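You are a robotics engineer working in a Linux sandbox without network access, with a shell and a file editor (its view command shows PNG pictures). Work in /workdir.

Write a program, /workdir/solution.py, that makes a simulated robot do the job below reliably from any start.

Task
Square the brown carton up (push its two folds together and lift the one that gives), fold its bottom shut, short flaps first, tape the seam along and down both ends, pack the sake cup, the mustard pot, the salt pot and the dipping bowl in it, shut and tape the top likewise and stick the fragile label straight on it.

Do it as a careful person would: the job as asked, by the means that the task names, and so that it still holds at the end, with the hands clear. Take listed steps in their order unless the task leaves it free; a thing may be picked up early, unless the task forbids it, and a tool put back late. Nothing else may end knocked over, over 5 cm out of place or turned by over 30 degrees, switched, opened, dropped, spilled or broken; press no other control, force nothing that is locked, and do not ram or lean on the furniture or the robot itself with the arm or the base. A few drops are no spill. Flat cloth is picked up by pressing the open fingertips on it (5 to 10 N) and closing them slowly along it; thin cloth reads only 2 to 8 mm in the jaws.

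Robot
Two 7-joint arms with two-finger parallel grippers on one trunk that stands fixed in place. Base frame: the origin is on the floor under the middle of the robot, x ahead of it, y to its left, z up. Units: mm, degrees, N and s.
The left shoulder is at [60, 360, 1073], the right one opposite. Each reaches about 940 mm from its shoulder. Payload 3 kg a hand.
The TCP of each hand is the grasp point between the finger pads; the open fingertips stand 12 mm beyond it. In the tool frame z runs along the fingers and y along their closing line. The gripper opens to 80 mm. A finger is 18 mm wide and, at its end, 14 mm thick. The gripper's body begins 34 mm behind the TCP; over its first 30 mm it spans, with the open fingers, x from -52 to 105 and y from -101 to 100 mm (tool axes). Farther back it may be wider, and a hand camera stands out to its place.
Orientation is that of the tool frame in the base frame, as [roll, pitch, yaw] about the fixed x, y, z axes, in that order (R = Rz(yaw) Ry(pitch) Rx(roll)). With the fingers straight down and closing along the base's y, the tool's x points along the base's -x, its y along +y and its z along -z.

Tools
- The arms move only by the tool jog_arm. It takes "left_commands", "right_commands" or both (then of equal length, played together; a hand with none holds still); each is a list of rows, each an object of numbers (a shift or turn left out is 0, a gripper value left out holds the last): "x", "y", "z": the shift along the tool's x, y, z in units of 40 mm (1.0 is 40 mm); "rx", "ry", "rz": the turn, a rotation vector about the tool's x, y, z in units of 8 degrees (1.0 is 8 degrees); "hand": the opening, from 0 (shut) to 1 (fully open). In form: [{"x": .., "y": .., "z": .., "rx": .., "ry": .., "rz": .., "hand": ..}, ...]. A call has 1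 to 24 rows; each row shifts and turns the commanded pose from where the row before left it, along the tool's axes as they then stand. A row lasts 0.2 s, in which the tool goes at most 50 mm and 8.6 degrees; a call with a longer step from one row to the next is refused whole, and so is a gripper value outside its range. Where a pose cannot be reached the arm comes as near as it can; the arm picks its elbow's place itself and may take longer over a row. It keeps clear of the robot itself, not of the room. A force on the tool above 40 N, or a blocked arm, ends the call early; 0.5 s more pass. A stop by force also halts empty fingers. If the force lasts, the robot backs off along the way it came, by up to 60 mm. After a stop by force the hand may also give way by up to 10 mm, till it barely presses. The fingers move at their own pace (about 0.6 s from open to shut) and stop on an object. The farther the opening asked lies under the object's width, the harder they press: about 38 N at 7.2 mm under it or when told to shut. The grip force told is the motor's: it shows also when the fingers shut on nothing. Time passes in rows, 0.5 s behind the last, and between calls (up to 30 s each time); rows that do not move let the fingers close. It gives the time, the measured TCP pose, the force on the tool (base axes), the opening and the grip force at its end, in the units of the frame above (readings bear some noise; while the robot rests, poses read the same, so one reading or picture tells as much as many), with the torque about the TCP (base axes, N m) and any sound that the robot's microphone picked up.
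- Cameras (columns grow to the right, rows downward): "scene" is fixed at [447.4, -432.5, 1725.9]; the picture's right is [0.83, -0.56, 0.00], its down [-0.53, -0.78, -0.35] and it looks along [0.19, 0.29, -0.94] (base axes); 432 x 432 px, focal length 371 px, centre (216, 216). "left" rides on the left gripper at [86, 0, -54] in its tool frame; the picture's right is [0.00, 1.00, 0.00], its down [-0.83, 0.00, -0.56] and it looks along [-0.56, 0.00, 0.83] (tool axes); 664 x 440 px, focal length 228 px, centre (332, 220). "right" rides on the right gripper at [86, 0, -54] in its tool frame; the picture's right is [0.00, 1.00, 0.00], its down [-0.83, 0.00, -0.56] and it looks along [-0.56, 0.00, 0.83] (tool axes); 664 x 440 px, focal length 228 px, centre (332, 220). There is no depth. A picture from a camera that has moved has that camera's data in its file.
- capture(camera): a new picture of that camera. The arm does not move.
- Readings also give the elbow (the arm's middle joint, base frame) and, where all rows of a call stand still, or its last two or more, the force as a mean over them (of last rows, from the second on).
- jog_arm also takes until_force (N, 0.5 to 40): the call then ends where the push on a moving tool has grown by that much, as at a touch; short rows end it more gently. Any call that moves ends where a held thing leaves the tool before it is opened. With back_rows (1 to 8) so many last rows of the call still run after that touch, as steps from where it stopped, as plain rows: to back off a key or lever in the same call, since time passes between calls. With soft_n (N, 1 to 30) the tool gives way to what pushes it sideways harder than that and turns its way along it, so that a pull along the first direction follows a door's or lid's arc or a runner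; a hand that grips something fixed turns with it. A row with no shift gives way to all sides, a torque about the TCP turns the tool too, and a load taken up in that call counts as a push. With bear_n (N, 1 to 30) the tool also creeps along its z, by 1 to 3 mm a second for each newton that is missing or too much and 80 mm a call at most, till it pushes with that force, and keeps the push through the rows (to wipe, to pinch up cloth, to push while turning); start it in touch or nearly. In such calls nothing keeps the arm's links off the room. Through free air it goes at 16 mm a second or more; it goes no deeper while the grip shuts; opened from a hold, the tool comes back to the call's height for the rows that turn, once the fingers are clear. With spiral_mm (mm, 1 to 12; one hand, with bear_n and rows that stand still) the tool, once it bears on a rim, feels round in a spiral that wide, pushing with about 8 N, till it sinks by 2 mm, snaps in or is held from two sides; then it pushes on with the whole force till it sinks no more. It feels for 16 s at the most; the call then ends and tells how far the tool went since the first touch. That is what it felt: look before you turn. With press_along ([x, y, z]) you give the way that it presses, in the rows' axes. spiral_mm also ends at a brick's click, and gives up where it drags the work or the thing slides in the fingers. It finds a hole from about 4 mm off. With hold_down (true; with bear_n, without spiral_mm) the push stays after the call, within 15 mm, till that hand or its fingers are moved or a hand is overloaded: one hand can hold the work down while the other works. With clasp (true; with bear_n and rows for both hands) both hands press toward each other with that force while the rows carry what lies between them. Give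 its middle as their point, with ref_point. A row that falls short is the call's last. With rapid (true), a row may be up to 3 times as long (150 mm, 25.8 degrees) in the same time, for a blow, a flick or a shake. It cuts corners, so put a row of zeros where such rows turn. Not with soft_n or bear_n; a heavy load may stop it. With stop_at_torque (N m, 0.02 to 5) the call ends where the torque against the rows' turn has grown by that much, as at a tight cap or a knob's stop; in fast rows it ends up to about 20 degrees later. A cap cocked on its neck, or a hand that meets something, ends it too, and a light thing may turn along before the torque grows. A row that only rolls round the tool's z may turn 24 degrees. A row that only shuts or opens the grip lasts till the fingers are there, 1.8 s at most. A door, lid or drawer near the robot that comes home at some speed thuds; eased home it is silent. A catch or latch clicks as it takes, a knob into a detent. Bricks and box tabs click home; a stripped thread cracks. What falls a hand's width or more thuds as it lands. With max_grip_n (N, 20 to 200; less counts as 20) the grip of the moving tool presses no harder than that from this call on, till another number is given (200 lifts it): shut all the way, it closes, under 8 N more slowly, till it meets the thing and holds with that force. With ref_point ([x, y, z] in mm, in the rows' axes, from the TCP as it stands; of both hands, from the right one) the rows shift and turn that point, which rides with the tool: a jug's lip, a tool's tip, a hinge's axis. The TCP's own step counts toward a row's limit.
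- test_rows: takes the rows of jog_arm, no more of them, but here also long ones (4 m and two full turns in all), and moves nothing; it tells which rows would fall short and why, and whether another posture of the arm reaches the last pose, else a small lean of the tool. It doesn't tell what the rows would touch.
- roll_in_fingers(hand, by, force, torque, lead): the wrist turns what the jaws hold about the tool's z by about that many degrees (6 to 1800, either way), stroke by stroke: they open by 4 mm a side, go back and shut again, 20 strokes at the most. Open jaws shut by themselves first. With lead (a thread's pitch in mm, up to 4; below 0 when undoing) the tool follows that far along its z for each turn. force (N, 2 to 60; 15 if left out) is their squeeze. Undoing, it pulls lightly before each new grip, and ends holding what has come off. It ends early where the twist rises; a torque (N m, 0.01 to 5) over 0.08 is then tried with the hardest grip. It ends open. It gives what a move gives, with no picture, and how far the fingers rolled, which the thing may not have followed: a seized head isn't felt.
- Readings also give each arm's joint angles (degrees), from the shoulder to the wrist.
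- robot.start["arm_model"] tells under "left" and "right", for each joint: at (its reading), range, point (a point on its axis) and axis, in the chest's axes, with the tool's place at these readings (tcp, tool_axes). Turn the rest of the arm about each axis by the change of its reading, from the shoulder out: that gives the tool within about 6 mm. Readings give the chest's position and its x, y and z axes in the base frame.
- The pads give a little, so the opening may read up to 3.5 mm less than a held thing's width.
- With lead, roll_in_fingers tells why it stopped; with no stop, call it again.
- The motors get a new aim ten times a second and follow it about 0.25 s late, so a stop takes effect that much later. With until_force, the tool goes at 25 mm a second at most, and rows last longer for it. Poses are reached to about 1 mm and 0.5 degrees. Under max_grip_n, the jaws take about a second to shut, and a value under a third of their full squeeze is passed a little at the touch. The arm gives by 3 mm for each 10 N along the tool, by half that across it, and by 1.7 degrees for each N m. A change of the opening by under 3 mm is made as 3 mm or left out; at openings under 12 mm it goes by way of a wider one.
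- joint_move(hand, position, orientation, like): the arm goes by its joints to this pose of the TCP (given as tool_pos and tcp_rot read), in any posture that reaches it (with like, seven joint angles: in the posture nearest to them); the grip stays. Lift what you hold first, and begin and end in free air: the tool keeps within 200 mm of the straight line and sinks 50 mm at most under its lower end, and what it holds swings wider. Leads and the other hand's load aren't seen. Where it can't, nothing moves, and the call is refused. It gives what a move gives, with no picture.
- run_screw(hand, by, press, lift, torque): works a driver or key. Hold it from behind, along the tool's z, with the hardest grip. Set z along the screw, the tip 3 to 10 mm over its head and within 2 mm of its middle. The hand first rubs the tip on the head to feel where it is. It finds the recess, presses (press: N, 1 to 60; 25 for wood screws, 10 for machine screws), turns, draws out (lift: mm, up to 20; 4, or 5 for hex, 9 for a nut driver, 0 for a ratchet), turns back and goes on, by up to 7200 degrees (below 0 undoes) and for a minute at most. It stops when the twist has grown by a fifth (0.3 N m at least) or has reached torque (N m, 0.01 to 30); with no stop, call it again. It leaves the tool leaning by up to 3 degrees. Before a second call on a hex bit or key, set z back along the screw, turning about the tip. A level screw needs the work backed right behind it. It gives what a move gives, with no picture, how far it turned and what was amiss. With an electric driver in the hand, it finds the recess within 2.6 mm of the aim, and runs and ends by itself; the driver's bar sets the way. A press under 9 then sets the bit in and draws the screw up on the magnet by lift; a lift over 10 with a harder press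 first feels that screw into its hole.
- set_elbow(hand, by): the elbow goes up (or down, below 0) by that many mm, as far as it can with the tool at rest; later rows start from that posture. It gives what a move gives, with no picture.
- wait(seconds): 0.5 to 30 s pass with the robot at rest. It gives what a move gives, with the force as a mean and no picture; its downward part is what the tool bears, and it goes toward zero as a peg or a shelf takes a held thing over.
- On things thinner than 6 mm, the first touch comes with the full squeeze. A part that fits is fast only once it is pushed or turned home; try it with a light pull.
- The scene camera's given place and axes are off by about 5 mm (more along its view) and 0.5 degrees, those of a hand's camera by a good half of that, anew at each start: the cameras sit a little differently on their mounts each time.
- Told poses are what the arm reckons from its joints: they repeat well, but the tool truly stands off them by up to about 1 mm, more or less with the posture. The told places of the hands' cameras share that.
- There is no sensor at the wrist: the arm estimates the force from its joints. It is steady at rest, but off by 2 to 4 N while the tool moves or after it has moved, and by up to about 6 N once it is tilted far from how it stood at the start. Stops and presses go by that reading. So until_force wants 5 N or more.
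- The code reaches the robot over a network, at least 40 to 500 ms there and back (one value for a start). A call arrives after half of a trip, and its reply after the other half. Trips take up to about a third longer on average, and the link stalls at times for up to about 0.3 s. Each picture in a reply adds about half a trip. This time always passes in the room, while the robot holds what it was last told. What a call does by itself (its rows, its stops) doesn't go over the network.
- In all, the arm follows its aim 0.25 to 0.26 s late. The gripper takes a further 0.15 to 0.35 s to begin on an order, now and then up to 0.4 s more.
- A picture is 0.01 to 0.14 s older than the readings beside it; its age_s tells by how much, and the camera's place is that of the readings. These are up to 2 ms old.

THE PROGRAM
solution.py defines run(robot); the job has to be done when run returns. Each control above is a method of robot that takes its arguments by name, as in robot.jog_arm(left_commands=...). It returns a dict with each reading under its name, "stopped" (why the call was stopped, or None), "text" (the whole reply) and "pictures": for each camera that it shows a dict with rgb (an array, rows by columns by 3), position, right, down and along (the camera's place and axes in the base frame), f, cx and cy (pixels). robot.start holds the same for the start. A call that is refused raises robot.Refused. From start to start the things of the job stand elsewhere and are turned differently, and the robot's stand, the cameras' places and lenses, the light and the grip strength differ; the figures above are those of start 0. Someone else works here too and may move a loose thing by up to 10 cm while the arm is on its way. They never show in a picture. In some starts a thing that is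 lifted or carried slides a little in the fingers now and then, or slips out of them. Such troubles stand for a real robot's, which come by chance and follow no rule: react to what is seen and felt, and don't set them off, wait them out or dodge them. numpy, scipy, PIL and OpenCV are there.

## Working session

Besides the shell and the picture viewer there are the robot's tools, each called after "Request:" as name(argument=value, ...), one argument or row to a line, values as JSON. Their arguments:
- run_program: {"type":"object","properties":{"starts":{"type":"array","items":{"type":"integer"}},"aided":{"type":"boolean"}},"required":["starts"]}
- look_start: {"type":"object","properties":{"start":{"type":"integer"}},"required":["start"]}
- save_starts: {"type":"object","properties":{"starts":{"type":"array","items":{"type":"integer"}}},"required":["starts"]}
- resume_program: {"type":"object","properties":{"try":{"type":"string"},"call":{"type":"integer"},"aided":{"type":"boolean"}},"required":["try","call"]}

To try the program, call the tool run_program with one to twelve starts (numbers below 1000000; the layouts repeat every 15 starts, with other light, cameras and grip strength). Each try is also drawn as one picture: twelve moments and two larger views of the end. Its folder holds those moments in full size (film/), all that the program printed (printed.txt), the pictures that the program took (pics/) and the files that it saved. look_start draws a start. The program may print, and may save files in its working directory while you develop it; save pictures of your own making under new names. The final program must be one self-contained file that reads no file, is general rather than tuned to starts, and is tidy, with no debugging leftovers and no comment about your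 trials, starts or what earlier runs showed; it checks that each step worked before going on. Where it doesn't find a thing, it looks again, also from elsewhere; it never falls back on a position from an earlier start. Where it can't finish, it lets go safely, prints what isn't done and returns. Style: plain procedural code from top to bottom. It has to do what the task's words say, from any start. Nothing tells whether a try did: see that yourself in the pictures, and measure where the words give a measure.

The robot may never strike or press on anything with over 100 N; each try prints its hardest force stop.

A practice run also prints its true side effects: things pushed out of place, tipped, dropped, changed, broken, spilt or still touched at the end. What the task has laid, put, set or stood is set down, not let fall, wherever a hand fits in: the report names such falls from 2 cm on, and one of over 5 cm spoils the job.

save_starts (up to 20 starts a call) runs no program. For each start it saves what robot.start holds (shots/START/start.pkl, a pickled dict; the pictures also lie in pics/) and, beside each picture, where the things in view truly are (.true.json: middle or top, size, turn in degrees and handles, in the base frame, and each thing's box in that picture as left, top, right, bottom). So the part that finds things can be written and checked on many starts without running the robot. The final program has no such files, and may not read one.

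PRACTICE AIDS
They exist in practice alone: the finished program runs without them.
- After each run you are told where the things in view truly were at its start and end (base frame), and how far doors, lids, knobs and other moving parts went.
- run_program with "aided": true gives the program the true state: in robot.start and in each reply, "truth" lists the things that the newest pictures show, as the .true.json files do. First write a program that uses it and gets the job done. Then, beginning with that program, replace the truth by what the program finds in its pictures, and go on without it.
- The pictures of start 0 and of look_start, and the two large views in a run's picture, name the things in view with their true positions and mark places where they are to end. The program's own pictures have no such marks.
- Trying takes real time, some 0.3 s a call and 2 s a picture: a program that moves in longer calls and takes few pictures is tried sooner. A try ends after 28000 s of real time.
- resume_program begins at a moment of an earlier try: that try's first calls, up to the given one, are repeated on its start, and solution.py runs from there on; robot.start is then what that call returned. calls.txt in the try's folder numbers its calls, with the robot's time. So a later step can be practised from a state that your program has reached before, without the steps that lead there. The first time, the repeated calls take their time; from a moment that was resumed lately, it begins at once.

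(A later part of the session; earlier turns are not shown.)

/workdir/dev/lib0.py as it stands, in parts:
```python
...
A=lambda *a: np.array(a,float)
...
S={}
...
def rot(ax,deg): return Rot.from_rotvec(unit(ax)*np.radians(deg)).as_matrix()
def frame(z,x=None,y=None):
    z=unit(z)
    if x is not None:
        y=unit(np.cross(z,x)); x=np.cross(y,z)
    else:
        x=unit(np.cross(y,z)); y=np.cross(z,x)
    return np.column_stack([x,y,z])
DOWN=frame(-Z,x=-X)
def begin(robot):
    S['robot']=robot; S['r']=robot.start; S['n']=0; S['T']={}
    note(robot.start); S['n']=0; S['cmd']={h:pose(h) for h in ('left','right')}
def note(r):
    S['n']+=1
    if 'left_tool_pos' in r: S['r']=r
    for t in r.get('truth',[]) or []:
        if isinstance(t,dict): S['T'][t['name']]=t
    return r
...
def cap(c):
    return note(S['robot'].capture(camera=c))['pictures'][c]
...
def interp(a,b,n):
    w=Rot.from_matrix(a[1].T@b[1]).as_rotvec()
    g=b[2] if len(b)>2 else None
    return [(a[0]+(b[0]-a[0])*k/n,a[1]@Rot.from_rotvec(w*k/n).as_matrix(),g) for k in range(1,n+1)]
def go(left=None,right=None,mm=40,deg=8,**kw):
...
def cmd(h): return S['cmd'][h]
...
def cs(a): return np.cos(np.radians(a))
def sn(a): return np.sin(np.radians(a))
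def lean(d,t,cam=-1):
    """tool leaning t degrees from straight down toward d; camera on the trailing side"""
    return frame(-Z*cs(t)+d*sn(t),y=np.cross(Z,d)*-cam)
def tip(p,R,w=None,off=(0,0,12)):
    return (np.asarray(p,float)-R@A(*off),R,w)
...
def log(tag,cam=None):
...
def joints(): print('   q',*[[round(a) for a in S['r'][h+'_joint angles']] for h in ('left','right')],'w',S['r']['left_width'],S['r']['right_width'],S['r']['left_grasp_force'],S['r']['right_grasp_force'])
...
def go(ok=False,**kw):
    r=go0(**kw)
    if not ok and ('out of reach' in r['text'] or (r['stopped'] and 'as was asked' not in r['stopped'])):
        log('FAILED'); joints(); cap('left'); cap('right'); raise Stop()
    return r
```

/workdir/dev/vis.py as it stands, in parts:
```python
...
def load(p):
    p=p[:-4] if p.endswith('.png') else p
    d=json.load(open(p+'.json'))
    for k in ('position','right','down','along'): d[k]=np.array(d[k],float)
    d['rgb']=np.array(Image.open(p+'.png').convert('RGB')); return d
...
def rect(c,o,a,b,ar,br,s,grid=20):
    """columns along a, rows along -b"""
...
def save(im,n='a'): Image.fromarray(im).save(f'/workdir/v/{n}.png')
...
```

```bash
cd /workdir; ls runs; dev/last; ls runs/021*/ runs/021*/pics runs/021*/film; cat dev/kin.py dev/vis.py dev/mont.py
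```

```text
002_start4
003_start4
004_start13
005_start13
006_start13
007_start13
008_start13
009_start13
010_start13
011_start13
012_start13
013_start13
014_start13
015_start13
016_start13
017_start13
018_start13
019_start13
020_start13
021_start13
runs/021_start13
2 left out: L[-1,-3,-5] R[1,0,6] C[625,-40,866]/-90/90 lw=66
3 A: L[1,-2,-1] R[2,0,5] C[613,-102,866]/-90/90 lb=96 lw=90
4 rel: L[1,-2,-1] R[0,-1,0] C[613,-102,866]/-90/90 lb=97 lw=90
6 B: L[0,-1,-1] R[-4,-1,6] C[614,-92,866]/-89/90 lb=96 lw=89 rb=100
7 110: L[-2,-3,-1] R[-4,1,5] C[612,-94,866]/-88/90 lb=103 lw=88 rb=110
8 120: L[0,-1,0] R[-3,1,4] C[611,-97,866]/-88/90 lb=113 lw=87 rb=119
9 128: L[-2,0,2] R[-2,0,2] C[611,-101,866]/-87/90 lb=120 lw=87 rb=127
10 135: L[0,3,1] R[-3,-2,4] C[612,-103,868]/-87/90 lb=132 lw=87 rb=129
11 off: L[-1,-4,-6] R[-4,-2,-4] C[612,-103,866]/-87/90 lb=70 lw=87 rb=88
12 later: L[-2,-4,-6] R[-4,-3,-4] C[612,-103,866]/-87/90 lb=70 lw=87 rb=88
13 on: L[-3,2,1] R[-2,0,6] C[613,-104,869]/-87/90 lb=134 lw=87 rb=128
14 held: L[-1,1,0] R[-2,-2,7] C[612,-104,869]/-87/90 lb=134 lw=87 rb=130
15 off: L[0,-1,-5] R[-4,-2,-4] C[613,-104,866]/-87/90 lb=82 lw=87 rb=85
16 later: L[0,-1,-5] R[-4,-2,-4] C[613,-104,866]/-87/90 lb=82 lw=87 rb=85
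17 on: L[-2,-2,0] R[-2,-1,11] C[614,-106,870]/-87/90 lb=136 lw=87 rb=138
18 held: L[-2,-3,0] R[-2,-3,11] C[613,-106,870]/-87/90 lb=136 lw=87 rb=140
19 off: L[0,-1,-5] R[-4,-2,-4] C[614,-104,866]/-87/90 lb=94 lw=87 rb=96
20 later: L[0,-1,-5] R[-4,-2,-4] C[614,-104,866]/-87/90 lb=94 lw=87 rb=96
   q [14, 41, 6, 94, 94, 69, 44] [21, 41, -28, 102, 96, 98, 42] w 59.8 60.2 0.0 0.1
runs/021_start13/:
calls.txt
film
film.png
pics
printed.txt
solution.py

runs/021_start13/film:
00_66s.png
01_74s.png
02_81s.png
03_87s.png
04_94s.png
05_104s.png
06_104s.png
07_139s.png
08_153s.png
09_188s.png
10_202s.png
11_202s.png

runs/021_start13/pics:
043_left.json
043_left.png
045_left.json
045_left.png
073_left.json
073_left.png
import numpy as np, pickle
from lib0 import *
AM=pickle.load(open('/workdir/shots/0/start.pkl','rb'))['arm_model']
CH=A(0,0,1073.2)
def rod(k,a):
    K=np.array([[0,-k[2],k[1]],[k[2],0,-k[0]],[-k[1],k[0],0]]); return np.eye(3)+np.sin(a)*K+(1-np.cos(a))*K@K
M={h:dict(at=np.array(m['at']),pt=np.array(m['point'])+CH,ax=np.array([unit(a) for a in m['axis']]),tcp=np.array(m['tcp'])+CH,R=np.array(m['tool_axes']).T,lim=np.array(m['range'])) for h,m in AM.items()}
def fk(h,q):
    m=M[h]; R=np.eye(3); t=np.zeros(3); P=[];K=[]
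    for i in range(7):
        P.append(R@m['pt'][i]+t); K.append(R@m['ax'][i])
        Q=rod(m['ax'][i],np.radians(q[i]-m['at'][i])); t=t+R@(m['pt'][i]-Q@m['pt'][i]); R=R@Q
    return R@m['tcp']+t,R@m['R'],np.array(P),np.array(K)
HOME=A(10,10,0,110,0,60,0)
def ik(h,p,R,q=None,it=60,pull=0.0):
    q=HOME.copy() if q is None else np.array(q,float); lim=M[h]['lim']
    for i in range(it):
        pp,RR,P,K=fk(h,q)
        e=np.r_[(p-pp)/300,Rot.from_matrix(R@RR.T).as_rotvec()]
        if np.linalg.norm(e)<1e-3: break
        J=np.vstack([np.cross(K,pp-P).T/300,K.T]); W=np.ones(7)
        for _ in range(2):
            Jw=J*W; dq=np.degrees(Jw.T@np.linalg.solve(Jw@Jw.T+1e-3*np.eye(6),e))
            bad=((q<=lim[:,0]+1e-6)&(dq<0))|((q>=lim[:,1]-1e-6)&(dq>0))
            if not bad.any(): break
            W[bad]=0
        dq*=min(1,20/max(abs(dq).max(),1e-9)); q=np.clip(q+dq,lim[:,0],lim[:,1])
    return q,np.linalg.norm(e)*300
def margin(h,q):
    l=M[h]['lim'].copy(); l[3,0]=27
    return min((q-l[:,0]).min(),(l[:,1]-q).min())
def track(h,poses,q=None):
    q=HOME.copy() if q is None else q; out=[]
    cur=fk(h,q)[:2]
    for b in poses:
        worst=0;mg=99
        for p,R,_ in interp(cur,b,nsteps(cur,b,40,8)):
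            q,e=ik(h,p,R,q); worst=max(worst,e); mg=min(mg,margin(h,q))
        out.append((q,worst,mg)); cur=b
    return out
if __name__=='__main__':
    print(fk('right',[59,37,-27,118,-29,6,69])[0],fk('left',[35,58,-32,69,-1,59,93])[0])
    # top taping: travel direction angle td, box centre, grip tilt g
    def gunpose(roller,t,up,lam,g,ga=-60):
        f=-up*cs(lam)-t*sn(lam); b=-t*cs(lam)+up*sn(lam); n=np.cross(f,b)
        R=frame(-n*cs(g)+f*sn(g),y=b)
        return roller+f*(ga-143)+b*33,R
    for g in (0,30,50):
      for c in (A(680,-100,840),A(680,-280,840)):
        for td in (180,150,120,90,60):
            t=rot(Z,td)@X
            P=[gunpose(c-t*117+Z*40,t,Z,10,g),gunpose(c-t*117-Z*50,t,Z,10,g),gunpose(c-t*105+Z*12,t,Z,15,g),gunpose(c+t*105+Z*12,t,Z,50,g),gunpose(c+t*117-Z*60,t,Z,50,g)]
            o=track('right',P)
            print(g,c[1],td,' | '.join(f"{e:.0f}/{m:.0f}" for q,e,m in o),o[1][0].round(),o[4][0].round(),P[4][0].round())
import numpy as np, cv2, json
from PIL import Image
def load(p):
    p=p[:-4] if p.endswith('.png') else p
    d=json.load(open(p+'.json'))
    for k in ('position','right','down','along'): d[k]=np.array(d[k],float)
    d['rgb']=np.array(Image.open(p+'.png').convert('RGB')); return d
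def proj(c,P):
    d=np.asarray(P,float)-c['position']; z=d@c['along']
    return np.stack([c['cx']+c['f']*(d@c['right'])/z,c['cy']+c['f']*(d@c['down'])/z],-1)
def ray(c,u,v):
    d=c['along']+c['right']*(u-c['cx'])/c['f']+c['down']*(v-c['cy'])/c['f']; return d/np.linalg.norm(d)
def onz(c,u,v,z):
    d=ray(c,u,v); return c['position']+d*(z-c['position'][2])/d[2]
def rect(c,o,a,b,ar,br,s,grid=20):
    """columns along a, rows along -b"""
    aa=np.arange(ar[0],ar[1],1/s); bb=np.arange(br[1],br[0],-1/s)
    P=np.asarray(o,float)+aa[None,:,None]*a+bb[:,None,None]*b
    uv=(proj(c,P)-.5).astype(np.float32)
    uv[(P-c['position'])@c['along']<1]=-1
    im=cv2.remap(c['rgb'],uv[...,0],uv[...,1],cv2.INTER_CUBIC)
    if grid:
        ov=im.copy()
        for t in range(int(np.ceil(ar[0]/grid))*grid,int(ar[1]),grid):
            x=int((t-ar[0])*s); cv2.line(ov,(x,0),(x,im.shape[0]),(0,255,255),1)
        for t in range(int(np.ceil(br[0]/grid))*grid,int(br[1]),grid):
            y=int((br[1]-t)*s); cv2.line(ov,(0,y),(im.shape[1],y),(0,255,255),1)
        im=cv2.addWeighted(im,.75,ov,.25,0)
        for t in range(int(np.ceil(ar[0]/grid))*grid,int(ar[1]),grid):
            cv2.putText(im,str(t),(int((t-ar[0])*s)+1,10),0,.35,(255,255,0),1)
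        for t in range(int(np.ceil(br[0]/grid))*grid,int(br[1]),grid):
            cv2.putText(im,str(t),(0,int((br[1]-t)*s)-1),0,.35,(255,255,0),1)
    return im
def save(im,n='a'): Image.fromarray(im).save(f'/workdir/v/{n}.png')
def tri(obs):
    M=np.zeros((3,3));b=np.zeros(3)
    for c,u,v in obs:
        d=ray(c,u,v); Q=np.eye(3)-np.outer(d,d); M+=Q; b+=Q@c['position']
    return np.linalg.solve(M,b)
#!/usr/bin/env python3
"""mont.py out cols scale files... ; file may be name:x0,y0,x1,y1 ; suffix @r rotates 180"""
import sys
from PIL import Image, ImageDraw
out,cols,sc=sys.argv[1],int(sys.argv[2]),float(sys.argv[3])
ims=[]
for f in sys.argv[4:]:
    r=f.endswith('@r'); f=f[:-2] if r else f
    n,_,c=f.partition(':'); im=Image.open(n).convert('RGB')
    if c: im=im.crop(tuple(map(int,c.split(','))))
    im=im.resize((int(im.width*sc),int(im.height*sc)),Image.BICUBIC)
    if r: im=im.rotate(180)
    ImageDraw.Draw(im).text((3,3),n.split('/')[-1],fill=(255,255,0),stroke_width=1,stroke_fill=(0,0,0)); ims.append(im)
w=max(i.width for i in ims);h=max(i.height for i in ims)
W=Image.new('RGB',(w*min(cols,len(ims)),h*((len(ims)+cols-1)//cols)))
for k,i in enumerate(ims): W.paste(i,((k%cols)*w,(k//cols)*h))
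W.save('/workdir/v/'+out+'.png'); print(W.size)
```

View /workdir/runs/021_start13/film.png

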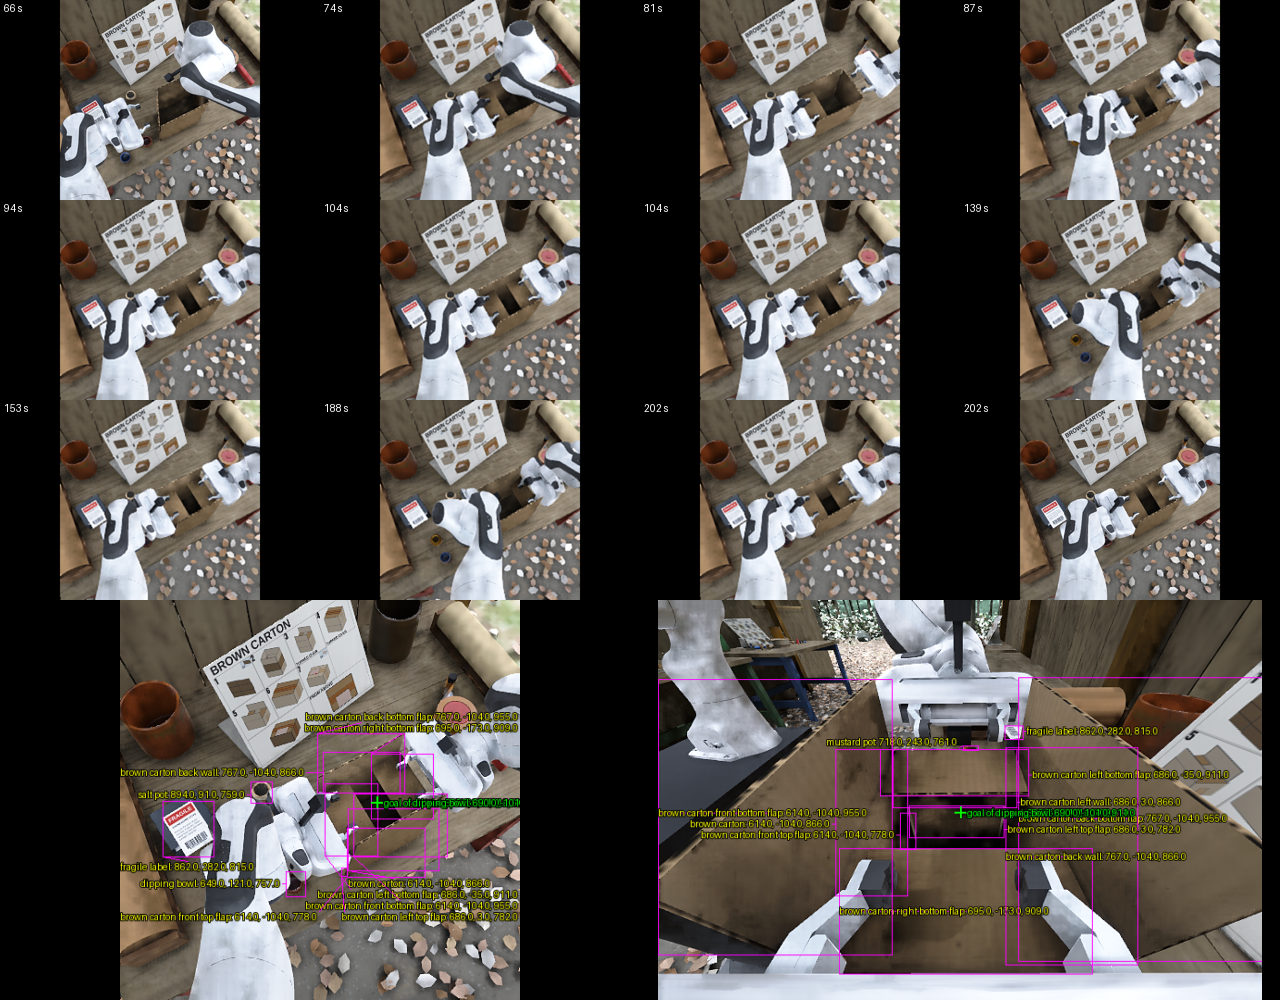

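```bash
cd /workdir/dev; cat > lay.py <<'E'
from vis import *
import glob, json
ims=[]
for s in range(15):
    fs=sorted(glob.glob(f'/workdir/shots/{s}/pics/*scene.png'))
    c=load(fs[0]); im=rect(c,(0,0,740),np.array([0,-1.,0]),np.array([1.,0,0]),(-600,800),(450,1150),.38,100)
    cv2.putText(im,str(s),(5,255),0,.8,(255,0,0),2); ims.append(im)
W=np.vstack([np.hstack(ims[i:i+3]) for i in range(0,15,3)]); save(W,'lay'); print(W.shape)
E
python3 lay.py; ls ../shots/0/pics; cat ../shots/0/pics/*scene.true.json | head -c 2500
```

```text
(1330, 1596, 3)
000_left.json
000_left.png
000_left.true.json
000_right.json
000_right.png
000_right.true.json
000_scene.json
000_scene.png
000_scene.true.json
{"time_s": 0.0, "things": [{"name": "brown carton", "centre": [759.0, -274.0, 742.0], "size": [210.0, 101.0, 4.0], "yaw": -83.0, "tilt": 0, "foot_top_z": [740.0, 743.0]}, {"name": "sake cup", "centre": [710.0, 59.0, 760.0], "size": [51.0, 51.0, 41.0], "yaw": 129.0, "tilt": 0, "foot_top_z": [740.0, 781.0], "box": [188, 144, 205, 163]}, {"name": "brown carton inside", "top": [715.0, -280.0, 818.0], "size": [198.0, 138.0], "yaw": -83.0}, {"name": "mustard pot", "centre": [655.0, 155.0, 761.0], "size": [55.0, 55.0, 43.0], "yaw": -132.0, "tilt": 0, "foot_top_z": [740.0, 783.0], "box": [154, 129, 173, 149]}, {"name": "salt pot", "centre": [787.0, -99.0, 759.0], "size": [55.0, 55.0, 39.0], "yaw": -110.0, "tilt": 0, "foot_top_z": [740.0, 779.0], "box": [240, 171, 259, 190]}, {"name": "dipping bowl", "centre": [639.0, -90.0, 757.0], "size": [55.0, 55.0, 35.0], "yaw": -165.0, "tilt": 0, "foot_top_z": [740.0, 775.0]}, {"name": "fragile label", "centre": [831.0, 96.0, 815.0], "size": [76.0, 114.0, 0.0], "yaw": -88.0, "tilt": 0, "foot_top_z": [814.0, 816.0], "box": [200, 96, 247, 134]}, {"name":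 "brown carton left bottom flap", "centre": [671.0, -255.0, 748.0], "handles": [[644.0, -282.0, 749.0]], "moves": "turns", "axis": [0.12, -0.99, 0.03], "pivot": [709.0, -250.0, 748.0], "now": 0.0, "shut_open": [90.0, 0.0], "box": [225, 220, 276, 276]}, {"name": "brown carton front bottom flap", "centre": [671.0, -285.0, 742.0], "handles": [[637.0, -255.0, 742.0]], "moves": "turns", "axis": [-0.12, 0.99, 0.0], "pivot": [709.0, -280.0, 742.0], "now": 0.0, "shut_open": [90.0, 0.0], "box": [229, 248, 276, 295]}, {"name": "brown carton back bottom flap", "centre": [689.0, -434.0, 751.0], "handles": [[664.0, -471.0, 751.0]], "moves": "turns", "axis": [0.12, -0.99, 0.0], "pivot": [727.0, -429.0, 751.0], "now": 0.0, "shut_open": [90.0, 0.0], "box": [257, 260, 334, 340]}, {"name": "brown carton left wall", "centre": [755.0, -244.0, 748.0], "moves": "turns", "axis": [-0.99, -0.12, 0.0], "pivot": [764.0, -319.0, 749.0], "now": 2.0, "shut_open": [90.0, 0.0], "box": [239, 199, 302, 258]}, {"name": "label feeder", "centre": [857.0, 97.0, 777.0], "size": [120.0, 118.0, 75.0], "yaw": -88.0, "tilt": 0, "foot_top_z": [740.0, 815.0], "box": [204, 88, 259, 146]}, {"name": "brown carton back wall", "centre": [777.0, -423.0, 751.0], "moves": "turns", "axis": [-0.99, -0.12, 0.0], "pivot": [791.0, -527.0, 749.0], "now": 178.0, "shut_open": [90.0, 0.0], "box": [276, 235, 362, 320]}, {"name": "brown cart
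```

View /workdir/v/lay.png

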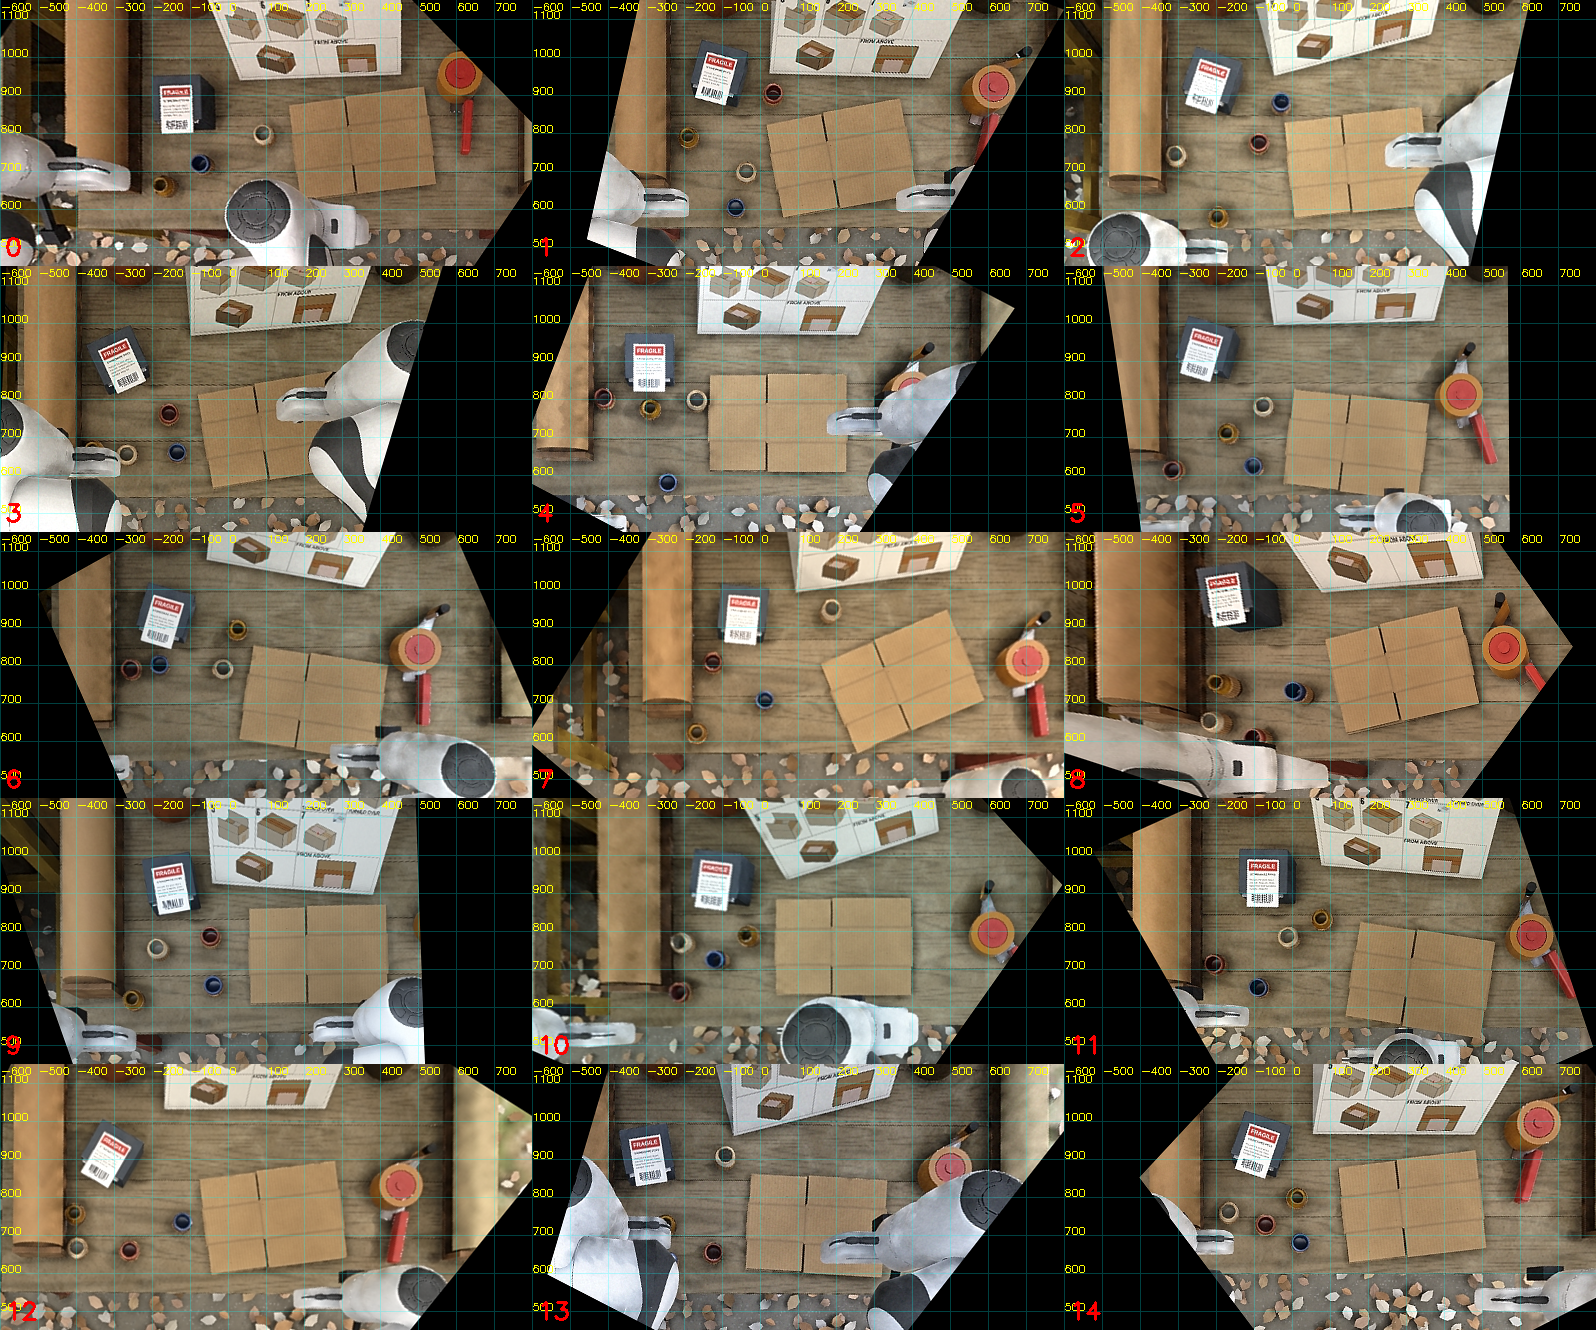

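```bash
cd /workdir/dev; cat > e11.py <<'E'
def box():
    T=S['T']; c=T['brown carton']; b=T['brown carton back wall']
    C=(A(*c['centre'])+A(*b['centre']))/2; C[2]=740
    return C,rot(Z,c['yaw'])@X
def run(robot):
    begin(robot); cap('left')
    C,U=box(); W=np.cross(Z,U); H=176
    L=lambda a,b,c: C+U*a+W*b+Z*(H+c)
    p,R=cmd('right'); q,Q=cmd('left')
    go(right=[(p+U*50+Z*20,R),(p+U*70+Z*100,R)],left=[(q-U*50+Z*20,Q),(q-U*130+Z*60,Q)],mm=15); log('out','left')
    R1=frame(-Z,x=-U); g=L(30,76.75,47)
    go(right=[(A(740,-280,1050),frame(-Z,x=X+Y),40),tip(g+Z*50,R1)]); log('over','right')
    go(right=tip(g,R1),mm=12); go(right=tip(g,R1,0)); log('pinch')
    Rs=[rot(Z,a) for a in np.linspace(0,72,8)]
    go(right=[tip(C+Q@(g-C)+Z,Q@R1) for Q in Rs],mm=15,deg=5); log('yawed','left'); joints()
    p,R=cmd('right'); go(right=[(p,R,40)]*3+[(p+Z*50,R,40)],mm=15); log('rel','left')
    C,U=box(); W=np.cross(Z,U); print(C,U)
    def plough(s,a,o=70,r=None):
        dn=np.interp(a,(0,40,90),(20,25,45)); R=frame(-s*W*cs(dn)-Z*sn(dn),x=Z)
        r=r or np.interp(a,(0,90),(60,56))
        return tip(L(0,s*(75-r*sn(a)+3.5*cs(a)),r*cs(a)+3.5*sn(a)),R,o,off=(-9 if a>20 else 9,0,12))
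    a=plough(-1,0); b=plough(1,0)
    go(right=[(p+Z*70-W*150,frame(-Z,x=-U+W)),(a[0]-W*50+Z*100,frame(W-Z*2,x=Z),70),(a[0]-W*30,a[1])],left=(b[0]+W*30,b[1],70)); joints(); log('ready','left')
    for a in (0,10,20,40,60,75,85,90,94):
        go(left=plough(1,a),right=plough(-1,a),mm=6,deg=4); log(f'{a}')
    joints(); cap('left')
    for w in (0,30,30,30):
        if w: note(robot.wait(seconds=w)); log('held')
        go(left=[plough(1,a) for a in (75,60,40)],right=[plough(-1,a) for a in (75,60,40)],mm=8); log('off')
        go(left=[plough(1,a) for a in (60,75,85,94)],right=[plough(-1,a) for a in (60,75,85,94)],mm=6); log('on')
E
./mk lib0.py e11.py
```

```text
built
```

Request:
resume_program(
  try="021_start13",
  call=50,
  aided=true,
)

```text
start 13: the program ran to its end; ended at 352 s after 34 calls; force stops 0; side effects: pk carton back bottom is still touched; pk carton front bottom is still touched; picture: runs/022_start13/film.png
truly, at the start (base frame, mm): brown carton middle [731.0, -73.0, 742.0], turned -93.0 degrees; sake cup middle [625.0, 235.0, 760.0], turned 134.0 degrees; brown carton inside top [686.0, -71.0, 818.0], turned -93.0 degrees; mustard pot middle [718.0, 243.0, 761.0], turned -49.0 degrees; salt pot middle [894.0, 91.0, 759.0], turned -24.0 degrees; dipping bowl middle [649.0, 121.0, 757.0], turned 172.0 degrees; fragile label middle [862.0, 282.0, 815.0], turned -81.0 degrees; brown carton back bottom flap middle [634.0, -218.0, 751.0], turned to 0.0 degrees (shut 90.0, open 0.0); brown carton front bottom flap middle [642.0, -68.0, 742.0], turned to 0.0 degrees (shut 90.0, open 0.0); brown carton left bottom flap middle [648.0, -39.0, 748.0], turned to 0.0 degrees (shut 90.0, open 0.0); brown carton back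 wall middle [723.0, -223.0, 751.0], turned to 178.0 degrees (shut 90.0, open 0.0); brown carton left wall middle [733.0, -43.0, 748.0], turned to 2.0 degrees (shut 90.0, open 0.0); brown carton back top flap middle [811.0, -228.0, 751.0], turned to 0.0 degrees (shut 90.0, open 0.0); label feeder middle [887.0, 286.0, 777.0], turned -81.0 degrees; brown carton left top flap middle [817.0, -48.0, 748.0], turned to 0.0 degrees (shut 90.0, open 0.0); brown carton front top flap middle [820.0, -78.0, 742.0], turned to 0.0 degrees (shut 90.0, open 0.0)
truly, at the end (base frame, mm): brown carton middle [669.0, -173.0, 866.0], turned -15.0 degrees; sake cup middle [625.0, 235.0, 760.0], turned 134.0 degrees; brown carton inside top [689.0, -99.0, 911.0], turned -15.0 degrees; mustard pot middle [718.0, 243.0, 761.0], turned -49.0 degrees; salt pot middle [894.0, 91.0, 759.0], turned -24.0 degrees; dipping bowl middle [649.0, 121.0, 757.0], turned 172.0 degrees; fragile label middle [862.0, 282.0, 815.0], turned -81.0 degrees; brown carton front bottom flap middle [679.0, -136.0, 917.0], turned to 90.3 degrees (shut 90.0, open 0.0); brown carton back bottom flap middle [705.0, -63.0, 918.0], turned to 88.6 degrees (shut 90.0, open 0.0); brown carton right bottom flap middle [759.0, -116.0, 913.0], turned to 90.0 degrees (shut 90.0, open 0.0); brown carton left bottom flap middle [625.0, -84.0, 913.0], turned to 90.0 degrees (shut 90.0, open 0.0); brown carton back wall middle [714.0, -26.0, 866.0], turned to 92.6 degrees (shut 90.0, open 0.0); brown carton right wall middle [795.0, -127.0, 866.0], turned to 87.4 degrees (shut 90.0, open 0.0); brown carton left wall middle [588.0, -73.0, 866.0], turned to 87.4 degrees (shut 90.0, open 0.0); brown carton left top flap middle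 [588.0, -73.0, 782.0], turned to 0.0 degrees (shut 90.0, open 0.0); carton leaflet middle [1106.0, -112.0, 873.0], turned -75.0 degrees
truly, parts that move: brown carton back bottom flap turns from 90 (shut) to 0 (open) degrees: 0 at the start, -0.4 to 89.4 on the way, 88.6 at the end; brown carton front bottom flap turns from 90 (shut) to 0 (open) degrees: 0 at the start, 0 to 90.3 on the way, 90.3 at the end; brown carton left bottom flap turns from 90 (shut) to 0 (open) degrees: 0 at the start, 0 to 135.9 on the way, 90 at the end; brown carton back wall turns from 90 (shut) to 0 (open) degrees: 178 at the start, 89.7 to 178 on the way, 92.6 at the end; brown carton left wall turns from 90 (shut) to 0 (open) degrees: 2 at the start, 2 to 90.3 on the way, 87.4 at the end; brown carton back top flap turns from 90 (shut) to 0 (open) degrees: 0 at the start, 0 to 1.4 on the way, 1.4 at the end; brown carton left top flap turns from 90 (shut) to 0 (open) degrees: 0 at the start, 0 to 0 on the way, 0 at the end; brown carton front top flap turns from 90 (shut) to 0 (open) degrees: 0 at the start, 0 to 1.8 on the way, 0.9 at the end
3 out: L[-1,-4,-5] R[-2,-2,-4] C[614,-104,866]/-87/90 lb=94 lw=87 rb=96
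5 over: L[0,-3,-4] R[1,-2,0] C[614,-104,866]/-87/90 lb=94 lw=87 rb=96
7 pinch: L[0,-3,-4] R[0,0,2] C[613,-105,866]/-87/90 lb=93 lw=87 rb=95
9 yawed: L[0,-3,-4] R[0,0,1] C[668,-177,866]/-15/89 lb=87 lw=87 rb=91
   q [6, 30, 0, 104, 88, 80, 47] [51, 51, -43, 67, 34, 74, 26] w 59.8 3.4 0.0 42.7
11 rel: L[0,-3,-5] R[0,-1,0] C[669,-175,866]/-15/90 lb=87 lw=87 rb=91
[ 692. -102.  740.] [ 0.96592583 -0.25881905  0.        ]
   q [14, 47, 0, 76, 72, 81, 58] [42, 29, -49, 120, 100, 83, 44] w 70.0 70.4 0.0 0.2
13 ready: L[-1,-2,-4] R[-3,-1,-3] C[669,-175,866]/-15/90 lb=87 lw=87 rb=91
14 0: L[-1,-1,-4] R[-3,-3,-2] C[669,-176,866]/-15/90 lb=87 lw=87 rb=91
15 10: L[1,3,-4] R[-5,-5,-2] C[669,-176,866]/-15/90 bb=9 fb=9 lb=87 lw=88 rb=87
16 20: L[1,5,-1] R[-5,-8,0] C[669,-176,866]/-15/90 bb=16 fb=17 lb=88 lw=88 rb=88
17 40: L[1,8,-3] R[-6,-9,-4] C[665,-170,872]/-15/90 bb=45 fb=39 lb=88 lw=87 rb=89
18 60: L[0,3,0] R[-2,-7,1] C[671,-169,866]/-15/90 bb=60 fb=54 lb=89 lw=87 rb=89
19 75: L[1,2,0] R[-2,-4,2] C[670,-169,866]/-15/90 bb=73 fb=71 lb=89 lw=87 rb=89
20 85: L[0,7,1] R[-3,-9,3] C[670,-169,866]/-15/90 bb=81 fb=80 lb=89 lw=87 rb=90
21 90: L[1,12,2] R[-4,-12,3] C[670,-169,866]/-15/90 bb=85 fb=85 lb=90 lw=87 rb=90
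22 94: L[3,11,2] R[-5,-13,3] C[670,-169,866]/-15/90 bb=89 fb=90 lb=90 lw=87 rb=90
   q [30, 48, -7, 74, 60, 64, 70] [55, 35, -48, 110, 91, 62, 60] w 70.0 70.4 0.0 0.0
24 off: L[-2,-2,-3] R[-3,-1,-4] C[669,-170,866]/-15/90 bb=46 fb=46 lb=89 lw=87 rb=89
25 on: L[1,13,2] R[-6,-15,3] C[669,-170,866]/-15/90 bb=89 fb=90 lb=90 lw=87 rb=90
26 held: L[1,13,3] R[-6,-15,2] C[669,-170,866]/-15/90 bb=89 fb=90 lb=90 lw=87 rb=90
27 off: L[-2,-2,-4] R[-4,-2,-3] C[670,-170,866]/-15/90 bb=53 fb=53 lb=89 lw=87 rb=89
28 on: L[4,11,1] R[-6,-15,2] C[670,-171,866]/-15/90 bb=89 fb=90 lb=90 lw=87 rb=90
29 held: L[4,11,1] R[-6,-15,3] C[670,-171,866]/-15/90 bb=89 fb=90 lb=90 lw=87 rb=90
30 off: L[-2,-1,-4] R[-4,-2,-3] C[669,-172,866]/-14/90 bb=53 fb=53 lb=89 lw=87 rb=89
31 on: L[2,12,4] R[-5,-15,3] C[669,-172,866]/-15/90 bb=88 fb=90 lb=90 lw=87 rb=90
32 held: L[2,12,4] R[-6,-15,3] C[669,-172,866]/-15/90 bb=88 fb=90 lb=90 lw=87 rb=90
33 off: L[0,-2,-5] R[-3,-2,-4] C[669,-174,866]/-15/90 bb=53 fb=53 ft=2 lb=89 lw=87 rb=89
34 on: L[4,12,2] R[-4,-16,2] C[669,-173,866]/-15/90 bb=89 fb=90 lb=90 lw=87 rb=90
```

```bash
cd /workdir/dev; cat >> lib0.py <<'E'
def box():
    T=S['T']; c=T['brown carton']; b=T['brown carton back wall']
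    C=(A(*c['centre'])+A(*b['centre']))/2; C[2]=740
    return C,rot(Z,c['yaw'])@X
GA=-55
def gunpose(roller,t,lam,up=Z):
    f=-up*cs(lam)-t*sn(lam); b=-t*cs(lam)+up*sn(lam); n=np.cross(f,b)
    return roller+f*(GA-143)+b*33,frame(-n,y=b)
def gstate():
    for t in S['r'].get('truth',[]):
        if 'tape' in t['name']: print('      ',{k:v for k,v in t.items() if k!='box'})
E
cat > e12.py <<'E'
def run(robot):
    begin(robot); cap('left')
    C,U=box(); W=np.cross(Z,U); H=176
    L=lambda a,b,c: C+U*a+W*b+Z*(H+c)
    p,R=cmd('right'); q,Q=cmd('left')
    go(right=[(p+U*50+Z*20,R),(p+U*70+Z*100,R)],left=[(q-U*50+Z*20,Q),(q-U*130+Z*60,Q)],mm=15)
    R1=frame(-Z,x=-U); g=L(30,76.75,47)
    RL=lean(rot(Z,-70)@X,38)
    go(left=[(A(660,180,1020),frame(-Y*sn(60)-Z*cs(60),x=-X)),(A(680,130,1020),RL,26)]); joints()
    go(right=[(A(740,-280,1050),frame(-Z,x=X+Y),40),tip(g+Z*50,R1)])
    go(right=tip(g,R1),mm=12); go(right=tip(g,R1,0)); log('pinch')
    Rs=[rot(Z,a) for a in np.linspace(0,67,8)]
    go(right=[tip(C+Q@(g-C)+Z,Q@R1) for Q in Rs],mm=15,deg=5)
    p,R=cmd('right'); go(right=[(p,R,40)]*3+[(p+Z*50,R,40)],mm=15); log('rel','left')
    C,U=box(); W=np.cross(Z,U); print(C,U)
    def plough(s,a,o=70,r=None):
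        dn=np.interp(a,(0,40,90),(20,25,45)); R=frame(-s*W*cs(dn)-Z*sn(dn),x=Z)
        r=r or np.interp(a,(0,90),(58,45))
        return tip(L(0,s*(75-r*sn(a)+3.5*cs(a)),r*cs(a)+3.5*sn(a)),R,o,off=(-9 if a>20 else 9,0,12))
    RR=lean(W,38)
    def rp(a):
        r=np.interp(a,(0,90),(58,45))
        return tip(L(0,-(75-r*sn(a)+3.5*cs(a)),r*cs(a)+3.5*sn(a)),RR,70,off=(-9 if a<52 else 9,0,12))
    def lp(a):
        r=np.interp(a,(0,50,90),(58,60,75)); n=3.5+15*cs(a); u=np.interp(a,(0,50,90),(0,-10,-60))
        return tip(L(u,75-r*sn(a)+n*cs(a),r*cs(a)+n*sn(a)),RL,26,off=(-9 if a<52 else 9,0,12))
    a=rp(0); b=lp(0)
    go(right=[(p+Z*70-W*150,frame(-Z,x=-U-W)),(a[0]-W*50+Z*60,RR,70),(a[0]-W*20,a[1])]); go(left=(b[0]+W*20,b[1])); joints(); log('ready','left')
    for a in (0,20,40,55,70):
        go(left=lp(a),right=rp(a),mm=6,deg=4); log(f'{a}')
    go(right=[rp(80),rp(96)],mm=6); log('N')
    for a in (80,90,94):
        go(left=lp(a),mm=6,deg=4); log(f'{a}')
    joints()
    p,R=cmd('right'); go(right=[(p+Z*30-W*40,R),(A(740,-440,980),DOWN)],mm=20); log('right off','right'); gstate(); log('s','scene')
    g=S['T']['red tape gun']; f=rot(Z,g['yaw'])@X; b=np.cross(Z,f)
    p=A(*g['centre'])+f*GA-b*17; R=frame(-Z,y=b)
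    go(right=(p+Z*60,R,50),mm=20); go(right=(p,R),mm=15); go(right=(p,R,0)); joints()
    go(right=(p+Z*150,R),mm=15)
    go(right=[(A(760,-380,1060),frame(-Z+W,y=U+W)),gunpose(L(150,-150,30),-U,5),gunpose(L(150,0,30),-U,5)],mm=25,deg=6); joints(); log('gun','right'); gstate(); log('s','scene'); gstate(); cap('left')
E
./mk lib0.py e12.py
```

```text
built
```

Request:
resume_program(
  try="021_start13",
  call=50,
  aided=true,
)

```text
start 13: the program ran to its end; ended at 266 s after 33 calls; force stops 0; side effects: pk gun is still touched; picture: runs/023_start13/film.png
truly, at the start (base frame, mm): brown carton middle [731.0, -73.0, 742.0], turned -93.0 degrees; sake cup middle [625.0, 235.0, 760.0], turned 134.0 degrees; brown carton inside top [686.0, -71.0, 818.0], turned -93.0 degrees; mustard pot middle [718.0, 243.0, 761.0], turned -49.0 degrees; salt pot middle [894.0, 91.0, 759.0], turned -24.0 degrees; dipping bowl middle [649.0, 121.0, 757.0], turned 172.0 degrees; fragile label middle [862.0, 282.0, 815.0], turned -81.0 degrees; brown carton back bottom flap middle [634.0, -218.0, 751.0], turned to 0.0 degrees (shut 90.0, open 0.0); brown carton front bottom flap middle [642.0, -68.0, 742.0], turned to 0.0 degrees (shut 90.0, open 0.0); brown carton left bottom flap middle [648.0, -39.0, 748.0], turned to 0.0 degrees (shut 90.0, open 0.0); brown carton back wall middle [723.0, -223.0, 751.0], turned to 178.0 degrees (shut 90.0, open 0.0); brown carton left wall middle [733.0, -43.0, 748.0], turned to 2.0 degrees (shut 90.0, open 0.0); brown carton back top flap middle [811.0, -228.0, 751.0], turned to 0.0 degrees (shut 90.0, open 0.0); label feeder middle [887.0, 286.0, 777.0], turned -81.0 degrees; brown carton left top flap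 middle [817.0, -48.0, 748.0], turned to 0.0 degrees (shut 90.0, open 0.0); brown carton front top flap middle [820.0, -78.0, 742.0], turned to 0.0 degrees (shut 90.0, open 0.0)
truly, at the end (base frame, mm): brown carton middle [800.0, -134.0, 866.0], turned -6.0 degrees; sake cup middle [625.0, 235.0, 760.0], turned 134.0 degrees; brown carton inside top [808.0, -58.0, 911.0], turned -6.0 degrees; mustard pot middle [718.0, 243.0, 761.0], turned -49.0 degrees; salt pot middle [894.0, 91.0, 759.0], turned -24.0 degrees; dipping bowl middle [649.0, 121.0, 757.0], turned 172.0 degrees; fragile label middle [862.0, 282.0, 815.0], turned -81.0 degrees; red tape gun middle [866.0, -169.0, 1090.0], turned -21.0 degrees; brown carton left wall middle [704.0, -47.0, 866.0], turned to 88.2 degrees (shut 90.0, open 0.0); brown carton left bottom flap middle [742.0, -52.0, 915.0], turned to 87.1 degrees (shut 90.0, open 0.0); brown carton left top flap middle [704.0, -47.0, 782.0], turned to 0.0 degrees (shut 90.0, open 0.0); brown carton front bottom flap middle [802.0, -117.0, 951.0], turned to 27.1 degrees (shut 90.0, open 0.0); brown carton back bottom flap middle [819.0, 8.0, 954.0], turned to 15.0 degrees (shut 90.0, open 0.0); brown carton back wall middle [820.0, 18.0, 866.0], turned to 91.8 degrees (shut 90.0, open 0.0); brown carton front top flap middle [800.0, -134.0, 778.0], turned to 1.0 degrees (shut 90.0, open 0.0); brown carton right bottom flap middle [879.0, -64.0, 916.0], turned to 85.5 degrees (shut 90.0, open 0.0)
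truly, parts that move: brown carton back bottom flap turns from 90 (shut) to 0 (open) degrees: 0 at the start, -0.4 to 34.2 on the way, 15 at the end; brown carton front bottom flap turns from 90 (shut) to 0 (open) degrees: 0 at the start, 0 to 67.4 on the way, 27.1 at the end; brown carton left bottom flap turns from 90 (shut) to 0 (open) degrees: 0 at the start, 0 to 93.5 on the way, 87.1 at the end; brown carton back wall turns from 90 (shut) to 0 (open) degrees: 178 at the start, 90.9 to 178 on the way, 91.8 at the end; brown carton left wall turns from 90 (shut) to 0 (open) degrees: 2 at the start, 2 to 89 on the way, 88.2 at the end; brown carton back top flap turns from 90 (shut) to 0 (open) degrees: 0 at the start, -1.4 to 1.1 on the way, 1 at the end; brown carton left top flap turns from 90 (shut) to 0 (open) degrees: 0 at the start, 0 to 0 on the way, 0 at the end; brown carton front top flap turns from 90 (shut) to 0 (open) degrees: 0 at the start, 0 to 3.8 on the way, 1 at the end
   q [14, 15, 3, 113, 50, 39, -91] [17, 33, -33, 101, 90, 104, 49] w 25.8 60.2 0.1 0.1
6 pinch: L[-2,-2,-3] R[0,-2,0] C[613,-105,866]/-87/90 lb=93 lw=87 rb=95
9 rel: L[-1,-2,-3] R[1,-2,0] C[662,-173,866]/-20/90 lb=93 lw=87 rb=93
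[ 691. -102.  740.] [ 0.93969262 -0.34202014  0.        ]
   q [23, 31, 2, 96, 49, 34, -83] [44, 16, -36, 121, 66, 47, -108] w 25.8 70.4 0.1 0.0
12 ready: L[0,-2,0] R[-1,-2,-1] C[662,-173,866]/-20/90 lb=93 lw=87 rb=93
13 0: L[-1,-1,0] R[-2,-3,-2] C[662,-174,866]/-20/90 lb=92 lw=87 rb=89
14 20: L[2,4,-1] R[-3,-7,-1] C[660,-173,866]/-19/88 bb=16 fb=22 lb=88 lw=88 rb=88
15 40: L[3,4,-2] R[-3,-8,-1] C[658,-176,866]/-19/87 bb=34 fb=48 lb=88 lw=89 rb=87
16 55: L[-2,1,0] R[0,-3,0] C[672,-221,866]/-1/90 bb=23 fb=67 ft=2 lb=89 lw=87 rb=88
17 70: L[2,1,2] R[-6,-3,8] C[673,-237,866]/2/90 bb=18 fb=46 ft=3 lb=88 lw=88 rb=88
18 N: L[1,-1,-1] R[-9,-2,39] C[673,-237,866]/2/90 bb=21 fb=53 ft=3 lb=88 lw=88 rb=87
19 80: L[5,2,5] R[-8,-6,36] C[673,-238,866]/1/90 bb=23 fb=54 ft=3 lb=88 lw=89 rb=86
20 90: L[7,6,13] R[-8,-10,35] C[673,-240,866]/1/90 bb=24 fb=55 ft=4 lb=88 lw=89 rb=87
21 94: L[4,8,20] R[-7,-10,34] C[673,-240,866]/1/90 bb=24 fb=55 ft=4 lb=88 lw=89 rb=87
   q [30, 30, 8, 104, 55, 21, -82] [42, 26, -30, 111, 69, 49, -106] w 24.8 70.0 0.0 0.1
23 right off: L[-1,-4,-2] R[2,0,1] C[664,-314,854]/-40/65 bb=15 fb=26 ft=2 lb=87 lw=88 rb=86
       {'name': 'red tape gun', 'centre': [821.0, -478.0, 769.0], 'size': [307.0, 125.0, 58.0], 'yaw': 1.0, 'tilt': 0, 'foot_top_z': [740.0, 798.0], 'handles': [[728.0, -497.0, 769.0]]}
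24 s: L[-1,-4,-2] R[2,0,1] C[664,-314,854]/-40/65 bb=15 fb=26 ft=2 lb=87 lw=88 rb=86
   q [31, 31, 8, 104, 55, 20, -82] [20, 65, -42, 79, 48, 55, -35] w 25.8 22.1 0.0 42.7
   q [31, 31, 8, 104, 55, 20, -82] [22, 41, -28, 78, 115, 79, 61] w 25.8 22.1 0.1 43.1
31 gun: L[-2,-3,-2] R[-5,-5,-9] C[800,-134,866]/-6/90 bb=15 fb=27 lb=87 lw=88 rb=86
       {'name': 'red tape gun', 'centre': [866.0, -169.0, 1090.0], 'size': [307.0, 125.0, 58.0], 'yaw': -20.0, 'tilt': 90, 'foot_top_z': [932.0, 1248.0], 'handles': [[843.0, -160.0, 1182.0]]}
32 s: L[-2,-3,-2] R[-5,-5,-9] C[800,-134,866]/-6/90 bb=15 fb=27 lb=87 lw=88 rb=86
       {'name': 'red tape gun', 'centre': [866.0, -169.0, 1090.0], 'size': [307.0, 125.0, 58.0], 'yaw': -20.0, 'tilt': 90, 'foot_top_z': [932.0, 1248.0], 'handles': [[843.0, -160.0, 1182.0]]}
```

```bash
cd /workdir/dev; python3 - <<'E'
s=open('e12.py').read()
a=s.index("    def plough"); b=s.index("    p,R=cmd('right'); go(right=[(p+Z*30-W*40")
s=s[:a]+'''    def pl(s,a):
        r=np.interp(a,(0,90),(62,52))
        return tip(L(0,s*(75-r*sn(a)+3.5*cs(a)),r*cs(a)+3.5*sn(a)),lean(-s*W,38),70,off=(-9 if a<52 else 9,0,12))
    def pl(s,a):
        R=lean(-s*W,38); r=np.interp(a,(0,90),(56,50)); n=3.5+9*abs(sn(a-52))
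        return tip(L(0,s*(75-r*sn(a)+n*cs(a)),r*cs(a)+n*sn(a)),R,70)
    def lp(a):
        r=62; n=3.5
        return tip(L(-60,62-r*sn(a)+n*cs(a),r*cs(a)+n*sn(a)),RL,20,off=(9,0,12))
    a=pl(-1,0); b=pl(1,0)
    go(right=[(p+Z*70-W*150,frame(-Z,x=-U-W)),(a[0]-W*50+Z*60,a[1],70),(a[0]-W*20,a[1])]); go(left=(b[0]+W*20,b[1],70)); joints(); log('ready','left')
    for a in (0,20,40,55,70,85,96):
        go(left=pl(1,a),right=pl(-1,a),mm=6,deg=4); log(f'{a}')
    note(robot.wait(seconds=20))
    go(left=[pl(1,70),pl(1,40),lp(35)],mm=10,deg=4); log('off')
    for a in (55,70,80,90,95):
        go(left=lp(a),mm=6,deg=4); log(f'{a}')
    joints()
'''+s[b:]
open('e12.py','w').write(s)
E
./mk lib0.py e12.py
```

```text
built
```

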